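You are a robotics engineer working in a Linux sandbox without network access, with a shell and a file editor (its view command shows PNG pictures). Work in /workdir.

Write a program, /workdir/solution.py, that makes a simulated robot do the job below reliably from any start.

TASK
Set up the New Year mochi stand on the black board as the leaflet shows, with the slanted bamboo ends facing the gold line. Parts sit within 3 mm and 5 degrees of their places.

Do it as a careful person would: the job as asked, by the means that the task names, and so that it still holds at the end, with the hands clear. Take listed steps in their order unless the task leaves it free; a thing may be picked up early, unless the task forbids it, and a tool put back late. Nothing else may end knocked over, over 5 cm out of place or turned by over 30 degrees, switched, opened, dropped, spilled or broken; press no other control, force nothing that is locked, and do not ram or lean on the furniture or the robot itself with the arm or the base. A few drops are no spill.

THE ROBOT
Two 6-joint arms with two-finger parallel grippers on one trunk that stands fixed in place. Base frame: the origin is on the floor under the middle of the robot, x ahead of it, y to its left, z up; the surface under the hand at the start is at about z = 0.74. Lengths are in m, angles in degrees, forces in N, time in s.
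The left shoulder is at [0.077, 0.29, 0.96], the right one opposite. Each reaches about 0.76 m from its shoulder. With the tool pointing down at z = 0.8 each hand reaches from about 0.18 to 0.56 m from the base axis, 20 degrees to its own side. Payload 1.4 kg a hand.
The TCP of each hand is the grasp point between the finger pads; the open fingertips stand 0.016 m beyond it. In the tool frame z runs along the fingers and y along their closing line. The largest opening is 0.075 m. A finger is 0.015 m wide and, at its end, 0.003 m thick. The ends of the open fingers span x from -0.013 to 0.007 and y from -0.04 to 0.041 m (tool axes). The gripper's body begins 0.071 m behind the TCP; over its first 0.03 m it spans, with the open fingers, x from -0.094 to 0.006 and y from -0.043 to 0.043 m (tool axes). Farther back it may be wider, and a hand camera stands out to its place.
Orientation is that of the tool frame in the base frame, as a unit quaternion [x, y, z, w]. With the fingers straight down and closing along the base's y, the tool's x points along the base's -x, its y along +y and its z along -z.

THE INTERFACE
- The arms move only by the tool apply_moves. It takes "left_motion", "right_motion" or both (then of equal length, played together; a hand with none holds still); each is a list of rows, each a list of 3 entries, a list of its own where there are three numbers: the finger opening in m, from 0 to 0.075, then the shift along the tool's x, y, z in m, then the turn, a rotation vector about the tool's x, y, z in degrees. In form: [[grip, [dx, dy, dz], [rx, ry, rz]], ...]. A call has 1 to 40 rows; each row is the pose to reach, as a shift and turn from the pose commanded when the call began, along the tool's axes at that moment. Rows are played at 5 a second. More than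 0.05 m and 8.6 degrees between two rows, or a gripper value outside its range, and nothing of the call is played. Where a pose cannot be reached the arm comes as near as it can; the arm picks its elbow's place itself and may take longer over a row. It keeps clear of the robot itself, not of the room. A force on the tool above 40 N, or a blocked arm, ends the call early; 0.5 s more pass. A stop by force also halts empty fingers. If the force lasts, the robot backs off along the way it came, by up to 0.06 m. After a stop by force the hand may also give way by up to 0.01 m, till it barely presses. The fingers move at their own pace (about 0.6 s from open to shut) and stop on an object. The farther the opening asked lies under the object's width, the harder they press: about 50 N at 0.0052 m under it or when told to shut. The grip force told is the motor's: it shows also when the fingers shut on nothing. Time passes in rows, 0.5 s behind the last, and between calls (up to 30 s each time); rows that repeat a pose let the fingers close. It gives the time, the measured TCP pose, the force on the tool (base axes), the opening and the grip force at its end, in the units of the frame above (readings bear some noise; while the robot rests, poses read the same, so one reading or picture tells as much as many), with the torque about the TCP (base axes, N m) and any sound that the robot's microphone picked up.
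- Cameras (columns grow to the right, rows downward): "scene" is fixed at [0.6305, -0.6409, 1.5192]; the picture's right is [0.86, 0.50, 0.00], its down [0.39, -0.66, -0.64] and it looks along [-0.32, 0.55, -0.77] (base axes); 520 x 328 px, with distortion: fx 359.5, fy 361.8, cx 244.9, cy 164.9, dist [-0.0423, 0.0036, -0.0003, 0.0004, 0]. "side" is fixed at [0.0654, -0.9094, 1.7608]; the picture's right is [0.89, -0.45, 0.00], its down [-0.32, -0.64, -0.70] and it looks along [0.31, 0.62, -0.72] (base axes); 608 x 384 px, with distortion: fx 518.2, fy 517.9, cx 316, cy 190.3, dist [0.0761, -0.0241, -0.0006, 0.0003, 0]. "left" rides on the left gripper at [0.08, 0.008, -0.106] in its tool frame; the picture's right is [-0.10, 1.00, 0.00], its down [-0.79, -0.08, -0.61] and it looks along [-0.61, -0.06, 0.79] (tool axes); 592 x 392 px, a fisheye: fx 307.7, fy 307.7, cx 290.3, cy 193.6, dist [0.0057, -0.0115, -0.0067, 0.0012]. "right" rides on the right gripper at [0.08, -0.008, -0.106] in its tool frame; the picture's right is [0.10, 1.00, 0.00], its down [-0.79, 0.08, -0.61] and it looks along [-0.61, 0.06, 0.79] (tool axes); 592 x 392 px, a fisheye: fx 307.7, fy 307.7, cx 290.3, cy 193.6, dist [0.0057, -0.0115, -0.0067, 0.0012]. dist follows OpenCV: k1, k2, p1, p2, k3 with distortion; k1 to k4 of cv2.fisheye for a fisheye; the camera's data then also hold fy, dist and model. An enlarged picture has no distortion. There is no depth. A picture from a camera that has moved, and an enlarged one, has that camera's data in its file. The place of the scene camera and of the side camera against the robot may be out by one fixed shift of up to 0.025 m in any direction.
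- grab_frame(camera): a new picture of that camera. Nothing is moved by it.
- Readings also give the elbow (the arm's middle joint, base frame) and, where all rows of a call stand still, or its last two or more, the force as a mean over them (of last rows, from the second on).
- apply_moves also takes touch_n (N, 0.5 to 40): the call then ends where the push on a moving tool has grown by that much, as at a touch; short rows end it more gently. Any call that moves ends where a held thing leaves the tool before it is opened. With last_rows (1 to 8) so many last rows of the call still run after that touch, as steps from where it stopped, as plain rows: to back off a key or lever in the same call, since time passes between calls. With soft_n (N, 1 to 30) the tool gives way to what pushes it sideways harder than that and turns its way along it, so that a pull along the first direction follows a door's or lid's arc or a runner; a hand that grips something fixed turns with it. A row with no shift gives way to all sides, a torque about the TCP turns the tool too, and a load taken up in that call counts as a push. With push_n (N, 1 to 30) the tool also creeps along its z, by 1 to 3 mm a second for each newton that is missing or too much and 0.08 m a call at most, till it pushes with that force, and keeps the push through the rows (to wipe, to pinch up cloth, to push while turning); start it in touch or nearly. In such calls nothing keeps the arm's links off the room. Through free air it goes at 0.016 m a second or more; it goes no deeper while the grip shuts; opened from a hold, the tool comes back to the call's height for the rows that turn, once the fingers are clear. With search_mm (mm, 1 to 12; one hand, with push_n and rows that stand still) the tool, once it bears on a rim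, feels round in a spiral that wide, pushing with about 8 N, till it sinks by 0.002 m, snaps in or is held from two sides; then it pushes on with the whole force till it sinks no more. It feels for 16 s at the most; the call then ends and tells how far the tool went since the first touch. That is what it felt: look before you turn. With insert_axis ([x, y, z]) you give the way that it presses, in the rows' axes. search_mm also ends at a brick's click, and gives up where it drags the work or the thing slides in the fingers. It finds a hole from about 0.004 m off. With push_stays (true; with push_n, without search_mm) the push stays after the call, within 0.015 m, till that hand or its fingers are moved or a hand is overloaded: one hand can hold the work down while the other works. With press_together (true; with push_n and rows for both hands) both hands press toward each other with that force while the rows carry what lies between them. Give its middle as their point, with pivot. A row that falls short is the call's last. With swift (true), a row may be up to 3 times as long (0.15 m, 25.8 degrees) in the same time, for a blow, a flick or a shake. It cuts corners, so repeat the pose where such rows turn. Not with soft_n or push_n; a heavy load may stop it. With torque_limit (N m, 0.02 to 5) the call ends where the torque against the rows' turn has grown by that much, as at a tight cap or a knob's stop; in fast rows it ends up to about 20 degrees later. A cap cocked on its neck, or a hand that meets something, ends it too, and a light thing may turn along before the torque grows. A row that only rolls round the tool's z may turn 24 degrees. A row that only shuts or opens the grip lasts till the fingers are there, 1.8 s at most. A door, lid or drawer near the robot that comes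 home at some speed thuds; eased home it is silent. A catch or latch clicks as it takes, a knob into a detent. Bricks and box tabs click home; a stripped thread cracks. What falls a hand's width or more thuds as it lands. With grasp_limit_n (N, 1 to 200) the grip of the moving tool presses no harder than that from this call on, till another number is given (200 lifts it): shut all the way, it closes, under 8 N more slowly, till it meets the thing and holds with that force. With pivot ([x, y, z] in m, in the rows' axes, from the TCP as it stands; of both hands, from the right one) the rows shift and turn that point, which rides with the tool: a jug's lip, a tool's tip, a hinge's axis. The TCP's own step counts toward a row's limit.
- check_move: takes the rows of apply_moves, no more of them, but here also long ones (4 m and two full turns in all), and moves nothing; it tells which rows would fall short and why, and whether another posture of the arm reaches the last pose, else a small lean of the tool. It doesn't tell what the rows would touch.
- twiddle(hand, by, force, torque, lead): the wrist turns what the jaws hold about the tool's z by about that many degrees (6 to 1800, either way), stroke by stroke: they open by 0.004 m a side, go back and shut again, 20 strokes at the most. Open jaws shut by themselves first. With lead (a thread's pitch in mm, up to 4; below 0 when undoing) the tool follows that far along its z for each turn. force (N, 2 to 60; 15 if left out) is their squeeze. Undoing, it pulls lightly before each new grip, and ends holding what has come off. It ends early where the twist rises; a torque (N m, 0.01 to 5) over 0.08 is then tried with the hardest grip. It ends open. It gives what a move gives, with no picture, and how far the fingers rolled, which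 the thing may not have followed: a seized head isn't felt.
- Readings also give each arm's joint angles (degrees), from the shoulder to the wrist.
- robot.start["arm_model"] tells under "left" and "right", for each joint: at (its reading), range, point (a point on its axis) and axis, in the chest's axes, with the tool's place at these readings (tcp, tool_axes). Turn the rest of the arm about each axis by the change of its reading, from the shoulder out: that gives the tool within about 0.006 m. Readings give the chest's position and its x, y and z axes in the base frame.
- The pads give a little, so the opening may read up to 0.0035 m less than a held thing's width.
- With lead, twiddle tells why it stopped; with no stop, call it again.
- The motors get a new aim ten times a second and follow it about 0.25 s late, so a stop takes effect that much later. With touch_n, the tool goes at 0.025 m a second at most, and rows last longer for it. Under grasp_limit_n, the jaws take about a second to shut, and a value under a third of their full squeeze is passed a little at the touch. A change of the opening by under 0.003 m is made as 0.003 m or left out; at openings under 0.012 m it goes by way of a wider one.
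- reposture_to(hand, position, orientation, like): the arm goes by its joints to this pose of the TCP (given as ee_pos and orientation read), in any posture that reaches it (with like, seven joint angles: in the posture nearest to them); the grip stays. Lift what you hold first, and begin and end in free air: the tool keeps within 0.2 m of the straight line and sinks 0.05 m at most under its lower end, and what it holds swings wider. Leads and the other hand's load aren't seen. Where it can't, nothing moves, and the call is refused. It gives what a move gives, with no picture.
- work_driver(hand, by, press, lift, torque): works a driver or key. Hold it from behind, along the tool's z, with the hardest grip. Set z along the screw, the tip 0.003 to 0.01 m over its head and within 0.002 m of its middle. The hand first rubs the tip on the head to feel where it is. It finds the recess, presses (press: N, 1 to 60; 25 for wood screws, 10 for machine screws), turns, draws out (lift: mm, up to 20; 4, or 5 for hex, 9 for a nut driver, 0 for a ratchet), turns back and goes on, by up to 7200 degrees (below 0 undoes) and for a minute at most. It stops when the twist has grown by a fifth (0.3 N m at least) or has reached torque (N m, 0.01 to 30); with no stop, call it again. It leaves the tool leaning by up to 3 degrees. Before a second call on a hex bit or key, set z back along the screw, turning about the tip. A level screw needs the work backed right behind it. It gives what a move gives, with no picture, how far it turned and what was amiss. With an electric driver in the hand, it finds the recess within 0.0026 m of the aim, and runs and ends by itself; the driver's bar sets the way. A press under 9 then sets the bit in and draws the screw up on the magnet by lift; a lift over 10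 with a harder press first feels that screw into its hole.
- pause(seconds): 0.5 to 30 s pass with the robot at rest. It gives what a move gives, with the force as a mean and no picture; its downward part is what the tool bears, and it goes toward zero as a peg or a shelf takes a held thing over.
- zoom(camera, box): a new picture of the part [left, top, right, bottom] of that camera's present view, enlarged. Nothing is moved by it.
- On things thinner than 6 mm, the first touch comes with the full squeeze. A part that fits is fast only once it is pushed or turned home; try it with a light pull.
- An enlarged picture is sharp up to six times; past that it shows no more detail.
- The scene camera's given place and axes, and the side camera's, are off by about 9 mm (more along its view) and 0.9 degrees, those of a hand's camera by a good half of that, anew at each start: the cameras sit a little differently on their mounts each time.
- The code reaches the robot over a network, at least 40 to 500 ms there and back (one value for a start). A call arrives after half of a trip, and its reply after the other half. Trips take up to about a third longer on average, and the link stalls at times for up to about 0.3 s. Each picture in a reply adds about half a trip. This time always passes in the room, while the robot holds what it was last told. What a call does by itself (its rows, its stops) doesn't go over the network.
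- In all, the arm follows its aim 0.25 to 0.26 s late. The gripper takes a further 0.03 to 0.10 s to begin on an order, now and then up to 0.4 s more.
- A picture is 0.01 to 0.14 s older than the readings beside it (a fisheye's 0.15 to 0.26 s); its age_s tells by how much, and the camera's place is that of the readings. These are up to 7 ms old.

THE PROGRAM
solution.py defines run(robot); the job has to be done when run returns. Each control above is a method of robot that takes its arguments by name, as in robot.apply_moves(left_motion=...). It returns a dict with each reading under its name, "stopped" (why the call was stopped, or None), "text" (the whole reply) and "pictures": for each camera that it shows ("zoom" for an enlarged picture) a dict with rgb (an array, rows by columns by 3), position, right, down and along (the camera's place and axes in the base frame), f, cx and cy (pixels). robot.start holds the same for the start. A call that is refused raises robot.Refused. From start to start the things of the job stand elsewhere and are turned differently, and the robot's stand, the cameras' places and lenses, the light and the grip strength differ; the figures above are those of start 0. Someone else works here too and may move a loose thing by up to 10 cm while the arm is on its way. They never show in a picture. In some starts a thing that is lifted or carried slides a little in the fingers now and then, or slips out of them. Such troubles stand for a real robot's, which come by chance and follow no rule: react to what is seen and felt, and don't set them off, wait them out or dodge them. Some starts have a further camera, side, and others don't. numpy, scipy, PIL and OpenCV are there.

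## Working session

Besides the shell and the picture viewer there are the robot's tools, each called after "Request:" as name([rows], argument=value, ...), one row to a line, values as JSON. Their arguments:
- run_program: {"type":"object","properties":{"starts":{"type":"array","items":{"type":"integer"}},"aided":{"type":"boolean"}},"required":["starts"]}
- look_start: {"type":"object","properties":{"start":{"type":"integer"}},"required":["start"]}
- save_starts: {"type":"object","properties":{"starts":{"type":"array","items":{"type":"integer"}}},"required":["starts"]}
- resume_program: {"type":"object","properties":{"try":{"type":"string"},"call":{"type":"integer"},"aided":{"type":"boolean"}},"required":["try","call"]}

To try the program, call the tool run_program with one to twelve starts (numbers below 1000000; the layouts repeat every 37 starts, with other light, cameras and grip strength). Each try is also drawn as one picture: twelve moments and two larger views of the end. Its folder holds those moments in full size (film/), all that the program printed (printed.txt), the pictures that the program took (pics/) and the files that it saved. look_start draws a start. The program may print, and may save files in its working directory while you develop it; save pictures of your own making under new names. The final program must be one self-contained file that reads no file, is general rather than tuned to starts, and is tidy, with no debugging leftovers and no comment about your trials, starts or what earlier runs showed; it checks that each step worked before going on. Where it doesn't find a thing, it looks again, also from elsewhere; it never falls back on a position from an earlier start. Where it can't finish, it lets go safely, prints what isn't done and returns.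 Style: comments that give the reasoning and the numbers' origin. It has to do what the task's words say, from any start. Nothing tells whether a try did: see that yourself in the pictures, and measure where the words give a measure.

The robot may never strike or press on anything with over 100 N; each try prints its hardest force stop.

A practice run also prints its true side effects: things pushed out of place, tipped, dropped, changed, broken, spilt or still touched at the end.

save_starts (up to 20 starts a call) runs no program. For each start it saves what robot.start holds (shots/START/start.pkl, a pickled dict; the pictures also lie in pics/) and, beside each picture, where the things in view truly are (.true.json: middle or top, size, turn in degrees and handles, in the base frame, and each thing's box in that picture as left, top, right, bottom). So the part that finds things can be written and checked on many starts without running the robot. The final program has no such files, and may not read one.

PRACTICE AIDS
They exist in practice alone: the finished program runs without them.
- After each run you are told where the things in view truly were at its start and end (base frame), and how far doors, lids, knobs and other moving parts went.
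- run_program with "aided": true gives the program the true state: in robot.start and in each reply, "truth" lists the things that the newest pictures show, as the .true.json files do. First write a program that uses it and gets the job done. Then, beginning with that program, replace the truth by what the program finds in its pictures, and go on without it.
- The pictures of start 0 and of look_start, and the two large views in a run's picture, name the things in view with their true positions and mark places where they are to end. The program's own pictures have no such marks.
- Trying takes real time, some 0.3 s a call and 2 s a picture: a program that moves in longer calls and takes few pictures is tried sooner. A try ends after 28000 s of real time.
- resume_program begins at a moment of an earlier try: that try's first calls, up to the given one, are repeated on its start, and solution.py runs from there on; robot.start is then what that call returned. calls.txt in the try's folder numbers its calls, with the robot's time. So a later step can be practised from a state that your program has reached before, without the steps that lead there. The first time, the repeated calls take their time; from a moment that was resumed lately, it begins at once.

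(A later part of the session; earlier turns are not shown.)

```bash
cd /workdir; cat src/70_planning.py
```

```text
# ---------------------------------------------------------------- clearance, ways and plans

HOVER = 22 * MM      # a part's foot above the mouth of its place; slow descents this long land best
TRAVEL_ROOM = 0.022  # beside a moving arm, which trails its aim and cuts corners
TRAVEL_SPEED = 25 * DEG
LINK_RADIUS = 0.04
# The controller keeps this far from the axes of the other upper arm, forearm and wrist, as check_move shows.
LINK_GUARDS = 0.14, 0.11, 0.095
TRUNK = [cuboid((-200, 145), (-400, 400), (0, 930)), cuboid((-100, 115), (-100, 100), (930, 1700))]
# Other people's things stand farther along the bench, none within 0.58 m of the board's middle.
NEIGHBOURS = [cuboid((-300, 400), y, (-22, 80)) for y in ((570, 1200), (-1200, -570))]
NEIGHBOURS += [cuboid((80, 400), (540, 1200), (-22, 250))]

# A part's way to a goal with one grip. Sink: how deep it goes in there. Taker: the other hand's move, at a hand-over.
Move = collections.namedtuple("Move", "cost arm grip width goal sink taker", defaults=[None, 0, None])


def cheapest(moves):
    return min([Move(np.inf, None, None, None), *moves], key=lambda move: move.cost)


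def hand_bodies(tool, opening):
    """The hand as posed groups of solids, the camera last."""
    fingers = [(tool @ pose(p=(0, side * opening / 2, 0)), finger) for finger, side in zip(FINGERS, (1, -1))]
    return fingers + [(tool, PALM), (tool, CAMERA)]


def link_points(arm, joints):
    """The elbow, the middle of the forearm, and the two joints of the wrist."""
    points = arm.kin.links(joints)[1]
    return np.stack([points[..., 2, :], points[..., 2:4, :].mean(-2), points[..., 3, :], points[..., 4, :]], -2)


def arm_bodies(arm, joints, opening, radii=LINK_GUARDS):
    ball = lathe([(450, -1000), (1050, -420), (1050, 420), (450, 1000)], sides=8).points
    points = arm.kin.links(joints)[1]
    links = [Solid(np.vstack([radius * ball + points[i], radius * ball + points[i + 1]])) for i, radius in enumerate(radii, 1)]
    return [(np.eye(4), links)] + hand_bodies(arm.tool(joints), opening)


def arm_distances(arm, joints, opening, bodies, load=None):
    """Distances as above for the arm at a stack of joint angles; the load is points in the tool frame."""
    hand, needs = HAND_POINTS + HAND_SIDES * np.reshape(opening, (-1, 1, 1)) / 2, HAND_ROOM
    if load is not None:
        hand, needs = np.vstack([hand[0], load]), np.r_[needs, np.zeros(len(load))]
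    points = np.concatenate([apply(arm.tool(joints), hand), link_points(arm, joints)], -2)
    return distances(points, np.r_[needs, np.full(4, LINK_RADIUS)], bodies)


def stand_off(part, T, tool):
    """Where the hand starts toward a grip: halfway between above it and behind it, 25 mm over the part's top."""
    way = unit(UP - tool[..., :3, 2] - tool[..., :3, 1] * tool[..., 2:3, 1])  # in the plane between the fingers
    rise = apply(T, part.box)[..., 2].max(-1) - tool[..., 2, 3] + 0.016 * np.abs(tool[..., 2, 2]) + 0.025
    return shifted(tool, way * (rise / np.maximum(way[..., 2], 0.3))[..., None])


class Scene:
    """What is known of the bench, and what the arms can do on it."""

    def __init__(self, arms):
        self.arms, self.parts = arms, parts_in_order()
        arms[1].other, arms[0].other = arms
        self.board = Thing("board", board_shape(), Patch(IS_RED, 8, (600, 3500)))
        self.leaflet, self.holder = Thing("leaflet", leaflet_shape()), Thing("fan holder", holder_shape())
        self.fan = next(part for part in self.parts if part.name == "fan")

    def due(self):
        return next((part for part in self.parts if not part.done), None)

    def carry_loads(self):
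        for arm in self.arms:
            if arm.load:
                arm.load.pose = arm.tool() @ arm.hold

    def things(self, without=()):
        self.carry_loads()
        return [thing for thing in (self.board, self.leaflet, self.holder, *self.parts)
                if thing.pose is not None and thing not in without]

    def bodies(self, without=()):
        found = [(thing.pose, thing.shape.solids) for thing in self.things(without)] + [(np.eye(4), TRUNK)]
        if self.board.pose is not None:
            found.append((standing(*self.board.pose[:3, 3]), NEIGHBOURS))
        return found

    def bodies_for(self, arm):
        """All that this arm must keep off, the other arm included, and the points of its own load."""
        other = arm.other
        load = arm.load and apply(arm.hold, arm.load.points)
        return self.bodies([arm.load]) + arm_bodies(other, other.joints(), other.grip), load

    # Ways

    def way(self, arm, goal):
        """The shortest clear way to these joint angles, by way of poses above and behind its ends: its corners
        and its speed. Where no roomy way exists, one with half the room is taken at half the speed."""
        start = arm.joints()
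        bodies, load = self.bodies_for(arm)
        ends = np.array([start, goal])
        end_room = arm_distances(arm, ends, arm.grip, bodies, load)
        known = {}

        def clear(a, b, care):
            if (a.tobytes(), b.tobytes()) not in known:
                path = np.linspace(a, b, int(np.abs(b - a).max() / (2 * DEG)) + 2)
                gone = np.linalg.norm(arm.tool(path)[:, None, :3, 3] - arm.tool(ends)[:, :3, 3], axis=-1)
                known[a.tobytes(), b.tobytes()] = gone[..., None], arm_distances(arm, path, arm.grip, bodies, load)
            gone, room = known[a.tobytes(), b.tobytes()]
            # Near its ends a way may be as tight as they are.
            return np.all(room >= np.minimum((end_room - 2 * MM + 0.2 * care ** 2 * gone).min(1), care * TRAVEL_ROOM))

        def corners(joints):
            T = arm.tool(joints)
            back = unit((arm.kin.base - T[:3, 3]) * (1, 1, 0))
            shifts = np.array([up * UP + b * back for up in (0.03, 0.06, 0.1, 0.15, 0.21) for b in (0, 0.04, 0.09, 0.16)])
            found = arm.joints_for(shifted(T, shifts))
            found[:, 3] = np.minimum(found[:, 3], 80 * DEG)  # high up, the hand has to lean forward
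            return [joints, *found[arm.room(found) > 3 * DEG]]

        def length(way):
            return np.linalg.norm(np.diff(way, axis=0) * (1, 1, 1, 0.5, 0.5, 0.3), axis=1).sum()

        ways = sorted(((start, a, b, goal) for a in corners(start) for b in corners(goal)), key=length)
        for care, way in itertools.product((1, 0.5), ways):
            if clear(*way[:2], care) and clear(*way[2:], care) and clear(*way[1:3], care):
                return np.array(way), care * TRAVEL_SPEED
        return None

    def viewpoints(self, arm, points, distance, without=()):
        """Poses of the tool from which the camera sees these points from that far, clear of its fingers.
        Each has a cost that grows with what is hidden, and as the arm nears a joint's end or a thing."""
        headings, tilts = np.mgrid[-100:101:12.5, -30:51:10].reshape(2, -1) * DEG
        R, seat = turn(2, headings) @ turn(1, -tilts) @ FINGERS_DOWN, arm.seat()
        tools = pose(R, points.mean(0) - R @ apply(seat, distance * unit(np.array([0, -0.25, 1]))))
        joints, (bodies, _) = arm.joints_for(tools), self.bodies_for(arm)
        able = arm.room(joints) > 6 * DEG
        gaps = arm_distances(arm, joints[able], OPEN, bodies).min(-1) if able.any() else []
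        other, found = arm.other, []
        screens = self.bodies(without) + arm_bodies(other, other.joints(), other.width, [LINK_RADIUS] * 3)
        for T, q, gap in zip(tools[able], joints[able], gaps):
            if gap > 0.015:
                eye = (T @ seat)[:3, 3]
                hidden = np.any([solid.hides(apply(inv(B), eye), apply(inv(B), points), 0) for B, solids in screens for solid in solids], 0)
                found.append((3 * hidden.mean() + np.exp(-arm.room(q) / (15 * DEG)) + 40 * (FAR - gap), T))
        return found

    # Plans

    def effort(self, arm, part, T, grips, widths, bodies):
        """How awkward it is to take or leave a part at T with these grips: infinite if impossible, else a sum
        that grows as joints near their ends, as the hand leans, and as it nears something. Without bodies,
        only the joints are judged. T may be a stack."""
        tools = T @ grips
        # The grip is judged a little raised, as the fingertips may brush what the part stands on.
        stations = np.stack([shifted(tools, 3 * MM * UP), stand_off(part, T, tools), shifted(tools, (part.sink + HOVER) * UP)])
        joints = arm.joints_for(stations)
        room = arm.room(joints).min(0)
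        cost = 2 * np.exp(-np.maximum(room, 0) / (6 * DEG)) + 0.2 * ((lean_of(-tools) - 15 * DEG) / (45 * DEG)) ** 2
        # An arm that is nearly straight is soft up and down and can hardly correct its reach.
        cost = np.where(room > 2.5 * DEG, cost + 2 * np.exp(-np.maximum(joints[0, ..., 2] - 20 * DEG, 0) / (12 * DEG)), np.inf)
        able = np.isfinite(cost)
        if bodies and able.any():
            openings = opening_for(np.broadcast_to(widths, able.shape)[able])
            ways = np.stack([joints[0][able], (joints[0][able] + joints[1][able]) / 2, joints[1][able]])
            gaps = arm_distances(arm, ways, openings, bodies).min(0)
            cost[able] += np.where(gaps.min(-1) > 0, np.exp(-np.maximum(gaps, 0) / (5 * MM)).sum(-1), np.inf)
        return cost

    def efforts(self, part, poses, grips, widths):
        """The efforts by pose, arm and grip."""
        bodies = self.bodies([part])
        return np.array([[self.effort(arm, part, T, grips, widths, bodies) for arm in self.arms] for T in poses])

    def free_places(self, part):
        places = self.board.pose @ part.places
        taken = [other.pose[:3, 3] for other in self.parts if other.name == part.name and other is not part and other.pose is not None]
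        return np.array([T for T in places if all(np.linalg.norm(T[:3, 3] - p) > 0.03 for p in taken)])

    def drift_below(self, part):
        """How far the part that carries this one in the stack stands off its own place."""
        n = self.parts.index(part)
        return (self.parts[n - 1].pose - self.board.pose)[:3, 3] * (1, 1, 0) if 0 < n < 5 and self.parts[n - 1].done else np.zeros(3)

    def misplacement(self, part, seen):
        """How far a part seen there is from the nearest of its places, as a share of the 3 mm and 5 degrees allowed.
        In the stack, it has to suit both the board and the part below."""
        middle = pose(p=part.middle)
        if part is self.fan and self.in_slot(seen):  # the slot holds its foot to half a millimetre, closer than is seen
            seen = shifted(seen, (self.board.pose @ part.places[0] - seen)[:3, 3] * (1, 1, 0))
        misses = np.array([offset(part.alike(seen, T) @ middle, T @ middle) for T in self.free_places(part)])
        misses[:, 2] /= 2  # heights are measured less well, and only tell whether it has gone home
        misses[:, :3] = max(misses[:, :3], misses[:, :3] - self.drift_below(part), key=np.linalg.norm)
        return np.maximum(np.linalg.norm(misses[:, :3], axis=1) / (3 * MM), np.linalg.norm(misses[:, 3:], axis=1) / (5 * DEG)).min()

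    def free_spots(self, part, rest=np.eye(4)):
        """Poses on the table, in front of the board or beside it, where a part can be set down in this way.
        They leave a hand room round the part that is due."""
        board = self.board.pose[:3, 3] * (1, 1, 0)
        spots = board + np.mgrid[-0.17:0.06:0.02, -0.36:0.37:0.02, TABLE_Z:1].reshape(3, -1).T
        radius = np.linalg.norm(apply(rest, part.points)[:, :2], axis=1).max()
        room = distances(spots[:, None] + 0.015 * UP, radius, self.bodies([part]))[:, 1:].min(1) > 0.018
        room &= spots[:, 0] - radius > board[0] - 0.21
        if self.due() is not part and self.due().pose is not None:
            room &= np.linalg.norm(spots - self.due().pose[:3, 3], axis=1) > 0.15
        return pose(turn(2, np.arange(0, 360, 15) * DEG), spots[room, None]).reshape(-1, 4, 4) @ rest

    def hand_with(self, part):
        return next((arm for arm in self.arms if arm.load is part), None)

    def on_board(self, part):
        return self.board.shape.solids[0].distance(apply(inv(self.board.pose), part.pose[:3, 3]) * (1, 1, 0)) < 1e-6

    def in_holder(self):
        return (self.holder.pose is not None and not self.hand_with(self.fan)
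                and near(self.fan.pose, self.holder.pose @ IN_HOLDER, 8, 10))

    def in_slot(self, T):
        return near(T, self.board.pose @ self.fan.places[0], 3, 6)

    def tipped_in_slot(self):
        """Whether the fan is off its place chiefly because it leans forward or back."""
        forward, sideways = np.abs(self.fan.pose[2, :2])
        return self.in_slot(self.fan.pose) and forward > max(sideways, 1 * DEG)

    def topmost(self, part):
        """The highest part that rests on this one, or the part itself."""
        pile = [other for other in self.parts if other.pose is not None and not other.lost
                and np.linalg.norm((other.pose - part.pose)[:2, 3]) < 0.035]
        return max(pile, key=lambda other: apply(other.pose, other.middle)[2])

    def holds(self, part):
        """The grips that a part's next move can begin with: their costs for each arm, their poses, their widths."""
        hand = self.hand_with(part)
        if hand:
            costs = np.array([[0 if arm is hand else np.inf] for arm in self.arms])
            return costs, inv(hand.hold)[None], np.array([hand.span])
        return self.efforts(part, [part.pose], part.grips, part.widths)[0] + part.doubts, part.grips, part.widths

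    def plan(self, part, direct=True):
        """The next move of a part: to its place if one grip serves at both ends, else to a change of grip."""
        places = shifted(self.free_places(part), self.drift_below(part) / 2)
        here, grips, widths = self.holds(part)
        there = self.efforts(part, places, grips, widths)
        k, a, g = np.unravel_index(np.argmin(here + there), there.shape)
        moves = [Move(here[a, g] + there[k, a, g], self.arms[a], grips[g], widths[g], places[k], part.sink)] * direct
        firsts = self.easiest(here, grips, widths)
        if cheapest(moves).cost > 4:
            if self.hand_with(part):
                there = self.efforts(part, places, part.grips, part.widths)
            seconds = self.easiest(there.min(0) + part.doubts, part.grips, part.widths)
            if part is self.fan:
                moves += self.hand_overs(part, firsts, seconds)
            else:
                moves += self.relays(part, firsts, self.free_spots(part), seconds)
        if np.isinf(cheapest(moves).cost) and lean_of(part.pose) > 20 * DEG:
            moves = self.rightings(part, firsts)
        if np.isinf(cheapest(moves).cost):
            raise NoGrip(f"no grip takes the {part.name} toward its place")
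        return cheapest(moves)

    def rightings(self, part, firsts):
        """Moves that stand a fallen part up on the table, or turn it as it lies so that a hand then can."""
        moves = self.relays(part, firsts, self.free_spots(part)) if part is not self.fan else []
        if np.isfinite(cheapest(moves).cost):
            return moves
        tilts = np.arctan2(-part.grips[:, 2, 0], -part.grips[:, 2, 2]) / DEG
        leans = np.where((tilts > 0) & (tilts < (115 if part is self.fan else 55)), lean_of(-part.pose @ part.grips), np.inf)
        seconds = self.easiest(np.array([leans, leans]), part.grips, part.widths)
        return self.relays(part, firsts, self.free_spots(part, part.resting(part.pose[:3, :3])), seconds)

    def hindrance(self, part):
        """A part on the table without which this one could be taken."""
        loose = [other for other in self.parts if not (other.done or other.pose is None or other in (part, self.fan))]
        for other in sorted(loose, key=lambda other: np.linalg.norm((other.pose - part.pose)[:3, 3]))[:3]:
            T, other.pose = other.pose, None
            try:
                self.plan(part)
                return other
            except NoGrip:
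                continue
            finally:
                other.pose = T
        raise NoGrip(f"no grip takes the {part.name} toward its place")

    def way_out(self, part):
        """The move that leaves a held part safely: the fan in its holder, any other on the table."""
        to_holder = part is self.fan and self.holder.pose is not None
        spots = (self.holder.pose @ IN_HOLDER)[None] if to_holder else self.free_spots(part)
        move = cheapest(self.relays(part, self.easiest(*self.holds(part)), spots))
        if np.isinf(move.cost):
            raise NoGrip(f"there is no place to set the {part.name} down")
        return move._replace(sink=HOLDER_DEPTH * to_holder)

    def steadying(self):
        """The best way to have the fingers on both faces of the fan's leaf as it stands in its slot."""
        costs, grips, widths = self.holds(self.fan)
        move = cheapest(self.easiest(np.where(widths < 5 * MM, costs, np.inf), grips, widths))
        if np.isinf(move.cost):
            raise NoGrip("no hand gets to the fan's leaf")
        return move

    def easiest(self, costs, grips, widths):
        return [Move(costs[a, g], self.arms[a], grips[g], widths[g])
                for a in (0, 1) for g in np.argsort(costs[a])[:12] if np.isfinite(costs[a, g])]

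    def costs_at(self, part, moves, spots, bodies=None):
        return np.array([move.cost + self.effort(move.arm, part, spots, move.grip, move.width, bodies) for move in moves])

    def relays(self, part, firsts, spots, seconds=None):
        """The best move with one of the first grips to one of the spots, where one of the second can take over."""
        def costs(spots, bodies):
            onward = 0 if seconds is None else self.costs_at(part, seconds, spots, bodies).min(0)
            return self.costs_at(part, firsts, spots, bodies) + onward

        if not firsts or seconds == [] or not len(spots):
            return []
        # Clearance is slow to work out, so that is done for a sample of the spots that the joints allow.
        rough = costs(spots, None).min(0)
        order = np.argsort(rough)[:np.isfinite(rough).sum() + 1]
        spots = spots[order[np.unique((np.linspace(0, 0.7, 60) ** 2 * len(order)).astype(int))]]
        total = costs(spots, self.bodies([part]))
        i, k = np.unravel_index(np.argmin(total), total.shape)
        return [firsts[i]._replace(cost=total[i, k] + 1, goal=spots[k])]

    def hand_overs(self, part, firsts, seconds):
        """The fan can't stand by itself, so it goes from hand to hand in the air, low over the table.
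        One that is picked up lying is passed leaning, as no hand gets low enough to hold it upright."""
        leans = (0, 25, 50) if not firsts or lean_of(-firsts[0].grip) > 65 * DEG else (0,)
        spots = np.array([standing(x, y, z, yaw * DEG) for x in np.arange(0.36, 0.49, 0.04) for y in np.arange(-0.24, 0.25, 0.06)
                          for z in (0.78, 0.82, 0.86) for yaw in range(-60, 61, 15)])
        spots = np.vstack([spots @ pose(p=FAN_HUB * MM) @ pose(turn(1, lean * DEG)) @ pose(p=-FAN_HUB * MM) for lean in leans])
        bodies = self.bodies([part])
        spots = spots[distances(apply(spots, part.points), 0, bodies).min(1) > 0.035]
        pairs = [(giver, taker, min(self.passing(part, giver, taker), self.passing(part, taker, giver)))
                 for giver in firsts for taker in seconds if giver.arm is not taker.arm]
        pairs = [(giver._replace(cost=giver.cost + 1 + 4 * np.exp(-gap / (5 * MM))), taker) for giver, taker, gap in pairs if gap > 2 * MM]
        moves = []
        for giver, taker in sorted(pairs, key=lambda pair: pair[0].cost + pair[1].cost)[:12]:
            rough = self.costs_at(part, [giver, taker], spots).sum(0)
            best = spots[np.argsort(rough + 4 * spots[:, 2, 3])[:40]]
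            total = self.costs_at(part, [giver, taker], best, bodies).sum(0) + 4 * (best[:, 2, 3] - 0.78)
            for k in np.argsort(total)[:np.isfinite(total).sum()]:
                joints = [move.arm.joints_for(best[k] @ move.grip) for move in (giver, taker)]
                links = distances(link_points(taker.arm, joints[1]), LINK_RADIUS, arm_bodies(giver.arm, joints[0], giver.width))
                if links[1:].min() > 0.015:
                    moves.append(giver._replace(cost=total[k], goal=best[k], taker=taker))
                    break
        return moves

    @staticmethod
    def passing(part, moving, still):
        """The clearance between an open hand on its way to or from a part and the hand that holds it."""
        away = (stand_off(part, np.eye(4), moving.grip) - moving.grip)[:3, 3]
        tools = np.array([shifted(moving.grip, share * away) for share in (0, 0.15, 0.4)])
        hand = apply(tools, HAND_POINTS + HAND_SIDES * opening_for(moving.width) / 2)
        return distances(hand, HAND_ROOM / 2, hand_bodies(still.grip, still.width))[:, 1:].min()
```

```bash
cd /workdir; cat src/80_eyes.py; cat exp/hook.py; cat build.py tmp/ed.py
```

```text
# ---------------------------------------------------------------- looking

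BOARD_Z = TABLE_Z + 0.022
BENCH = (0.22, -0.62), (0.82, 0.62)  # corners of the stretch of table where the job's things may be
GOOD = 0.6  # right fits have a quality of 0.7 to 1, wrong ones seldom over 0.5


class HandView(View):
    """A hand camera's picture, kept with the arm's readings so that it can be placed anew after a calibration."""

    def __init__(self, picture, arm):
        super().__init__(picture, None)
        self.arm, self.q, self.lag, self.opening = arm, arm.q, arm.aim - arm.q, arm.width
        self.other_arm = arm_bodies(arm.other, arm.other.joints(), arm.other.width, [LINK_RADIUS] * 3)

    def tool(self):
        return self.arm.tool(self.q + self.arm.slack(self.q, self.lag, self.arm.errors))


class Eyes:
    """Finds the things in the hand cameras' pictures. The fixed cameras are too far off and miss parts of the table."""

    def __init__(self, robot, scene):
        self.robot, self.scene = robot, scene
        self.calibration = Calibration(scene.arms)

    def update(self, views):
        """Places the views, and what may hide things in them, by what is now known."""
        for view in views:
            view.camera = view.tool() @ view.arm.seat()
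            view.screens = [(None, *body, 2 * MM) for body in hand_bodies(view.tool(), view.opening)[:-1]]
            view.screens += [(thing.shape, thing.pose, thing.shape.solids, 1.5 * MM) for thing in self.scene.things()]
            view.screens += [(None, *body, 5 * MM) for body in view.other_arm]
        return views

    def whole(self, arm):
        return self.update([HandView(self.robot.grab_frame(camera=arm.side)["pictures"][arm.side], arm)])[0]

    def close_up(self, view, points):
        """An enlarged picture round these points; it shows finer detail than the whole one."""
        uv, size = view.project(points), np.array(view.rgb.shape[1::-1])
        half = min(max(0.6 * np.ptp(uv, axis=0).max(), 50), size[1] / 2 - 1)
        middle = np.clip((uv.min(0) + uv.max(0)) / 2, half, size - half)
        reply = self.robot.zoom(camera=view.arm.side, box=[int(c) for c in (*(middle - half), *(middle + half))])
        return self.update([HandView(reply["pictures"]["zoom"], view.arm)])[0]

    def calibrate(self, views):
        """From the first pictures: each camera's seat on its hand, the board's place and the arms' errors."""
        board = self.scene.board
        for arm in self.scene.arms:
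            own = [view for view in views if view.arm is arm]
            for view in own:
                view.camera, view.screens = arm.seat(), []
            found = climb(own, fingers_shape(), np.eye(4), spread(5, 5, 0.5, 0.5))
            if found.quality > GOOD and not arm.load:
                self.calibration.tips[arm] = apply(inv(arm.seat()) @ found.pose, FINGERTIPS)
        # At first a camera's direction is off by up to 7 degrees, so each view is searched by itself.
        for rough in True, False:
            self.calibration.records, seen = {arm: [] for arm in self.scene.arms}, []
            for view in self.update(views):
                if rough:
                    spots = self.spots(view, board.patch, BOARD_Z + board.patch.height * MM)
                    guesses = [standing(x, y, BOARD_Z, yaw * DEG) for yaw in (0, -15, 15, -30, 30) for x, y, _ in spots]
                for T in guesses if rough else [board.pose]:
                    found = climb([view], board.shape, T, spread(10, 12, 3.5, 3.5) if rough else spread(3, 3, 1, 1))
                    if found.quality > 0.8 and found.count > 150:
                        self.calibration.add(view, found)
                        seen.append(found.pose)
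                        break
            if not all(self.calibration.records.values()):
                return False
            board.pose = self.calibration.solve(standing(*seen[0][:2, 3], BOARD_Z, yaw_of(seen[0])))
        return True

    @staticmethod
    def spots(view, patch, level):
        P = patches(view, patch, level)
        return P[np.all((P[:, :2] > BENCH[0]) & (P[:, :2] < BENCH[1]), 1)]

    def find_leaflet(self, views, last_look):
        """It stands behind the board, 0.2 to 0.3 m from the red block. It matters only as something to keep off,
        so if it doesn't show even at the last look, the hands keep off the nearest of these places."""
        leaflet, board = self.scene.leaflet, self.scene.board
        fits = [climb(self.update(views), leaflet.shape, board.pose @ standing(0.24, y, TABLE_Z - BOARD_Z), spread(25, 3, 1, 5))
                for y in (0, -0.07, 0.07)]
        found = max(fits, key=lambda f: f.quality)
        if found.quality > 0.45:
            leaflet.pose = standing(*found.pose[:2, 3], TABLE_Z, yaw_of(found.pose))
        elif last_look:
            leaflet.pose = board.pose @ standing(0.2, 0, TABLE_Z - BOARD_Z)

    def leads(self, part, view, last):
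        """Stacks of poses worth trying for a part, one for each patch of its colour. At first it stands on the table,
        the fan facing the robot in its holder. A lost one may lie in any way, on the board or on the stack too; and as
        its patch may not stand out there, a grid round the place where it was last, and its own places, are tried as well."""
        scene, is_fan = self.scene, part is self.scene.fan
        stacks = [IN_HOLDER @ pose(turn(2, np.arange(-60, 61, 30) * DEG)) if is_fan else part.rests(0)]
        levels, others = [TABLE_Z], scene.bodies([part, scene.holder] if is_fan else [part])
        if part.lost:
            stacks += [part.rests(lean) for lean in part.leans]
            levels += [BOARD_Z + other.places[0, 2, 3] for other in scene.parts[:5]]
        for rests, level in itertools.product(stacks, levels):
            feet = self.spots(view, part.patch, level + apply(rests[0], part.patch.height * MM * UP)[2])
            if last is not None and rests is stacks[0]:
                feet = np.vstack([feet, last + np.mgrid[-2:3, -2:3, :1].reshape(3, -1).T * 0.015])
            for x, y, _ in feet:
                below, above = distances(np.array([[(x, y, level + z)] for z in (-2 * MM, 12 * MM)]), 0, others).min(1)
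                if below < 6 * MM < above and (last is None or np.hypot(x - last[0], y - last[1]) < 0.2):
                    yield standing(x, y, level) @ rests
        if part.lost:
            yield from (T @ part.rests(0) for T in scene.free_places(part)[::part.turns])

    def find(self, part, views, last=None):
        """The best fit of a part to any lead in these views, or None."""
        tries = [(np.linalg.norm(guesses[0, :3, 3] - view.eye), view, guesses)
                 for view in self.update(views) for guesses in self.leads(part, view, last)]
        best, merit = None, GOOD - 0.25
        for distance, view, guesses in sorted(tries, key=lambda attempt: attempt[0]):
            handicap = 0.3 * distance  # far off, even a wrong shape comes within a pixel
            if 0.95 - handicap > merit:
                lean, pivot = 7 if part.lost else 0.7, pose(p=apply(guesses[0], part.patch.height * MM * UP))
                fits = [fit([view], part.shape, T, spread_about(T, pivot, (6, 6, 1.5), (lean, lean, 12))) for T in guesses]
                T = max(fits, key=sureness).pose
                found = fit([view], part.shape, T, spread_about(T, pivot, (4, 4, 1), (lean / 2, lean / 2, 8)))
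                if sureness(found) - handicap > merit:
                    best, merit = found, sureness(found) - handicap
        return best

    def see_board(self, view):
        """Learns from the board in this view and makes the arm's pose agree with it. Tells whether the board showed.
        The pedestal and the dish hide much of it, so once they sit in their places their own edges count with it."""
        arm, board = view.arm, self.scene.board
        riders = [(part.shape, inv(board.pose) @ part.pose) for part in self.scene.parts[:2] if part.done]
        found = climb([view], board.shape, board.pose, spread(3, 3, 0.7, 0.7), riders)
        if found.quality < GOOD or found.count < 60:
            return False
        if riders:  # they sit only within a millimetre of where they are thought to be, so the board has the last word
            alone = fit([view], board.shape, found.pose, spread(1, 1, 0.3, 0.3))
            found = alone if alone.quality > 0.7 and alone.count > 100 else found
        in_camera = inv(view.camera) @ found.pose
        if found.quality > 0.8 and found.count > 200:
            self.calibration.add(view, found)
            change = self.calibration.solve(board.pose) @ inv(board.pose)
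            for thing in self.scene.things():
                thing.pose = change @ thing.pose
        arm.drift = np.eye(4)
        arm.drift = board.pose @ inv(view.tool() @ arm.seat() @ in_camera)
        self.update([view])
        return True

    def measure(self, part, views, spread, guesses=None):
        """Fits a part near its known pose, or the best of some guesses, in enlarged pictures. None if it isn't there."""
        guesses = [part.pose] if guesses is None else guesses
        closes = [self.close_up(view, np.vstack([apply(T, part.box) for T in guesses])) for view in views]
        riders = [(self.scene.holder.shape, inv(IN_HOLDER))] if part is self.scene.fan and self.scene.in_holder() else []
        fits = [climb(closes, part.shape, T, spread, riders) for T in guesses]
        found = fit(closes, part.shape, max(fits, key=sureness).pose, spread / 2, riders)
        return part.alike(found.pose, part.pose) if found.quality > GOOD - 0.1 else None


def sureness(found):
    """A fit's quality, less an allowance for chance where only a part of the thing shows."""
    return found.quality - 0.4 * (1 - found.share)


import pickle, time, traceback
_L={'f':None,'r':None,'views':[], 'job':None}
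def _log(*a):
    _L['f'].write(' '.join(str(x) for x in a)+'\n'); _L['f'].flush()
def _v6(d): return '[%s | %s]'%(' '.join('%.1f'%(x/MM) for x in d[:3]),' '.join('%.1f'%(x/DEG) for x in d[3:]))
class _Logged:
    def __init__(s,robot): s.r=robot; s.start=robot.start; s.Refused=robot.Refused; s.n=0; s.t=0; s.truth=None; s.f=open('calls_text.txt','w')
    def __getattr__(s,name):
        def call(**kw):
            s.n+=1; r=getattr(s.r,name)(**kw); s.t=r.get('time_s',s.t); s.last=r
            if r.get('pictures') and name=='grab_frame': s.truth=r.get('truth')
            s.f.write(f'--- {s.n} {name} '+' '.join(f'{k}={len(v)} rows, last {np.round(np.r_[v[-1][0],v[-1][1],v[-1][2]],4).tolist()}' if k.endswith('motion') else f'{k}={v}' for k,v in kw.items())+'\n'+r['text']+'\n'); s.f.flush()
            if r.get('stopped'): _log('   !! stopped',s.n,r['stopped'])
            for l in r['text'].split('\n'):
                if 'sound' in l.lower() or 'hear' in l.lower() or 'short by' in l: _log('   !!',s.n,l[:200])
            return r
        return call
_TN={'pedestal':('wooden pedestal',0),'dish':('offering dish',0),'large mochi':('large round mochi',0),'small mochi':('small round mochi',0),'orange':('little orange',90),'fan':('paper fan',90),'posy':('bamboo posy',90)}
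def _truth(part,T):
    """estimate minus truth, both relative to the board"""
    tr=_L['r'].truth; sc=_L['job'].scene
    if not tr or part.name not in _TN: return ''
    for t in tr:
        if t['name']=='lacquer board': _L['B']=standing(t['centre'][0]-.006,t['centre'][1],.762,(t['yaw']+90)*DEG)
    c=[t for t in tr if t['name']==_TN[part.name][0]]
    if not c or 'B' not in _L: return ''
    E=_L['B']@inv(sc.board.pose)@T; mid=apply(E,np.array([0,0,part.box[:,2].max()/2]))
    t=min(c,key=lambda t:np.linalg.norm(np.array(t['centre'])-mid))
    return 'est-truth %.1f %.1f z%.1f yaw %.1f lean %.1f/%s'%(*((mid-t['centre'])[:2]/MM),(E[2,3]-t['foot_top_z'][0])/MM,wrap(yaw_of(E)-(t['yaw']+_TN[part.name][1])*DEG,2*np.pi/part.turns)/DEG if part.turns<5 else 0,lean_of(E)/DEG,t.get('tilt'))
def _wrap(cls,name,before=None,after=None):
    if not hasattr(cls,name): return
    old=getattr(cls,name)
    def new(self,*a,**k):
        if before: before(self,*a,**k)
        r=old(self,*a,**k)
        if after: after(r,self,*a,**k)
        return r
    setattr(cls,name,new)
def _at(): return '@%d t%.0f'%(_L['r'].n,_L['r'].t)
_fit0=fit
def fit(views,shape,T,spread,*a):
    f=_fit0(views,shape,T,spread,*a); _L['fit']=f; _L['guess']=T; return f
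def _keep(view):
    sc=_L['job'].scene
    _L['views'].append(dict(n=_L['r'].n,side=view.arm.side,pic={k:v for k,v in list(_L['r'].last['pictures'].values())[0].items()},q=view.q,lag=view.lag,opening=view.opening,camera=view.camera,tool=view.tool(),errors=view.arm.errors.copy(),drift=view.arm.drift,
        poses=[t.pose for t in (sc.board,sc.leaflet,sc.holder,*sc.parts)],other=(view.arm.other.q,view.arm.other.aim,view.arm.other.width,view.arm.other.errors.copy()),truth=_L['r'].truth,hold=view.arm.hold if view.arm.load else None))
_wrap(Eyes,'whole',after=lambda r,s,*a,**k:_keep(r)); _wrap(Eyes,'close_up',after=lambda r,s,*a,**k:_keep(r))
_wrap(Eyes,'calibrate',after=lambda r,s,v:_log('calibrated',r,[len(x) for x in s.calibration.records.values()],len(s.calibration.tips),_at()))
_wrap(Eyes,'find',after=lambda r,s,p,v,*a,**k:_log('  find',p.name,len(v),'none' if r is None else 'q%.2f n%d (%.3f %.3f %.0f) %s'%(r.quality,r.count,*r.pose[:2,3],yaw_of(r.pose)/DEG,_truth(p,r.pose))))
_wrap(Eyes,'see_board',after=lambda r,s,v:_log('  board',r,'q%.2f n%d'%(_L['fit'].quality,_L['fit'].count),'seen',_v6(offset(_L['fit'].pose,_L['guess'])),'drift',_v6(offset(v.arm.drift@s.scene.board.pose,s.scene.board.pose))))
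_wrap(Eyes,'measure',after=lambda r,s,p,*a,**k:_log('  measure',p.name,_at(),'q%.2f n%d'%(_L['fit'].quality,_L['fit'].count),'NONE' if r is None else _v6(offset(r,p.pose))+' '+_truth(p,r)))
def _plan(m,s,p,*a,**k):
    d=lambda T:'%d/%d'%(lean_of(-T)/DEG,m.arm.room(m.arm.joints_for(T))/DEG)
    _log('PLAN',p.name,_at(),m.arm.side,'cost %.1f'%m.cost,d(p.pose@m.grip),'held' if s.hand_with(p) else '','>',d(m.goal@m.grip),'goal',np.round((inv(s.board.pose)@m.goal)[:3,3]/MM).tolist(),'handover' if m.taker else '')
_wrap(Scene,'plan',after=_plan)
_wrap(Arm,'approach',after=lambda r,s,T,*a,**k:_log('  approach',_at(),_v6(offset(s.tool(),T))))
_wrap(Arm,'nudge',after=lambda r,s,g,p,t:_log('  nudge',_v6(offset(s.tool()@pose(p=p),g@pose(p=p)))))
_wrap(Arm,'set_grip',after=lambda r,s,o,*a,**k:_log('  grip',_at(),'%.1f -> %.1f mm %.1f N'%(o/MM,s.width/MM,s.squeeze)))
_wrap(Scene,'misplacement',after=lambda r,s,p,*a:_log('  MISPLACED',p.name,'%.2f'%r))
_wrap(Arm,'feels_load',after=lambda r,s:r or _log('  feels',r,'%.1f mm %.1f N'%(s.width/MM,s.squeeze)))
_wrap(Job,'watch',after=lambda r,s,a,p:_log('  watch',_at(),a.side,'face %.2f'%abs(unit(apply(p.pose,p.middle)-(a.tool()@a.seat())[:3,3])@p.pose[:3,0])))
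_wrap(Job,'release',before=lambda s,a,T=None:T is not None and _log('  SEATED',_v6(offset(a.tool()@a.hold,T))))
_wrap(Job,'steady_fan',before=lambda s:_log('NOTE steady'))
_L['moves']=[]
def _f0(s,path,*a,**k): _L['m']=dict(n=_L['r'].n,side=s.side,q0=s.q.copy(),at0=s.joints(),aim0=s.aim.copy(),way0=s.way.copy(),path=np.array(path),errors=s.errors.copy(),by=traceback.extract_stack(limit=3)[0].name,load=s.load and s.load.name)
def _f1(r,s,path,*a,**k): _L['moves'].append(dict(_L['m'],q1=s.q.copy(),at1=s.joints(),aim1=s.aim.copy(),way1=s.way.copy(),stopped=r))
_wrap(Arm,'follow',_f0,_f1)
_wrap(Job,'__init__',after=lambda r,s,robot:_L.update(job=s))
_T0=Trouble.__init__
def _T(self,*a): _log('TROUBLE',_at(),*a); _T0(self,*a)
Trouble.__init__=_T
_run0=run
def run(robot):
    _L['f']=open('log.txt','w'); _L['r']=_Logged(robot)
    try: _run0(_L['r'])
    except Exception: _log(traceback.format_exc()); print('EXC',traceback.format_exc().split('\n')[-2][-70:])
    _log('END',_at(),'cpu %.0f'%time.process_time())
    pickle.dump((_L['views'],{k:v for k,v in robot.start.items() if k!='pictures'}),open('views.pkl','wb')); pickle.dump(_L['moves'],open('moves.pkl','wb'))
def _snap():
    j=_L['job']; sc=j.scene
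    S=dict(n=_L['r'].n,arms=[{k:(sc.parts.index(v) if k=='load' and v is not None else v) for k,v in a.__dict__.items() if k not in('robot','kin','other')} for a in j.arms],
           things=[{k:v for k,v in t.__dict__.items() if k in('pose','lost','done','tries','doubts')} for t in (sc.board,sc.leaflet,sc.holder,*sc.parts)])
    _L.setdefault('snaps',[]).append(pickle.loads(pickle.dumps(S))); pickle.dump(_L['snaps'],open('snaps.pkl','wb'))
_wrap(Scene,'plan',before=lambda *a,**k:_snap()); _wrap(Job,'watch',before=lambda *a,**k:_snap())
_T1=Trouble.__init__
def _T2(self,*a): _snap(); _T1(self,*a)
Trouble.__init__=_T2
_wrap(Arm,'stir',after=lambda r,s,T:_log('  stir',_at(),_v6(offset(s.tool(),shifted(T,6*MM*UP)))))
_wrap(Job,'inspect',before=lambda s:_log('INSPECT',_at()))
def _peek(r,s,o,*a,**k):
    sc=_L['job'].scene
    if sc.fan.pose is not None and sc.due() is sc.fan and sc.on_board(sc.fan) and o>0:
        t=[t for t in _L['r'].grab_frame(camera=s.other.side).get('truth') or [] if t['name']=='paper fan']
        _log('  PEEK fan tilt',t and (t[0]['tilt'],t[0]['centre']))
_wrap(Arm,'await_fingers',after=lambda r,s:_log('  await',_at(),'%.1f mm %.1f N'%(s.width/MM,s.squeeze)))
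import sys,glob
def build(files,out='solution.py'):
    open(out,'w').write(''.join(open(f).read() for f in files))
if __name__=='__main__':
    build(sys.argv[1:] or sorted(glob.glob('src/*.py')))
def sub(f,a,b):
    f=f if f.startswith('/') else '/workdir/'+f if f.startswith(('exp','tmp')) else '/workdir/src/'+f
    s=open(f).read(); assert s.count(a)==1,(f,a,s.count(a)); open(f,'w').write(s.replace(a,b))
```

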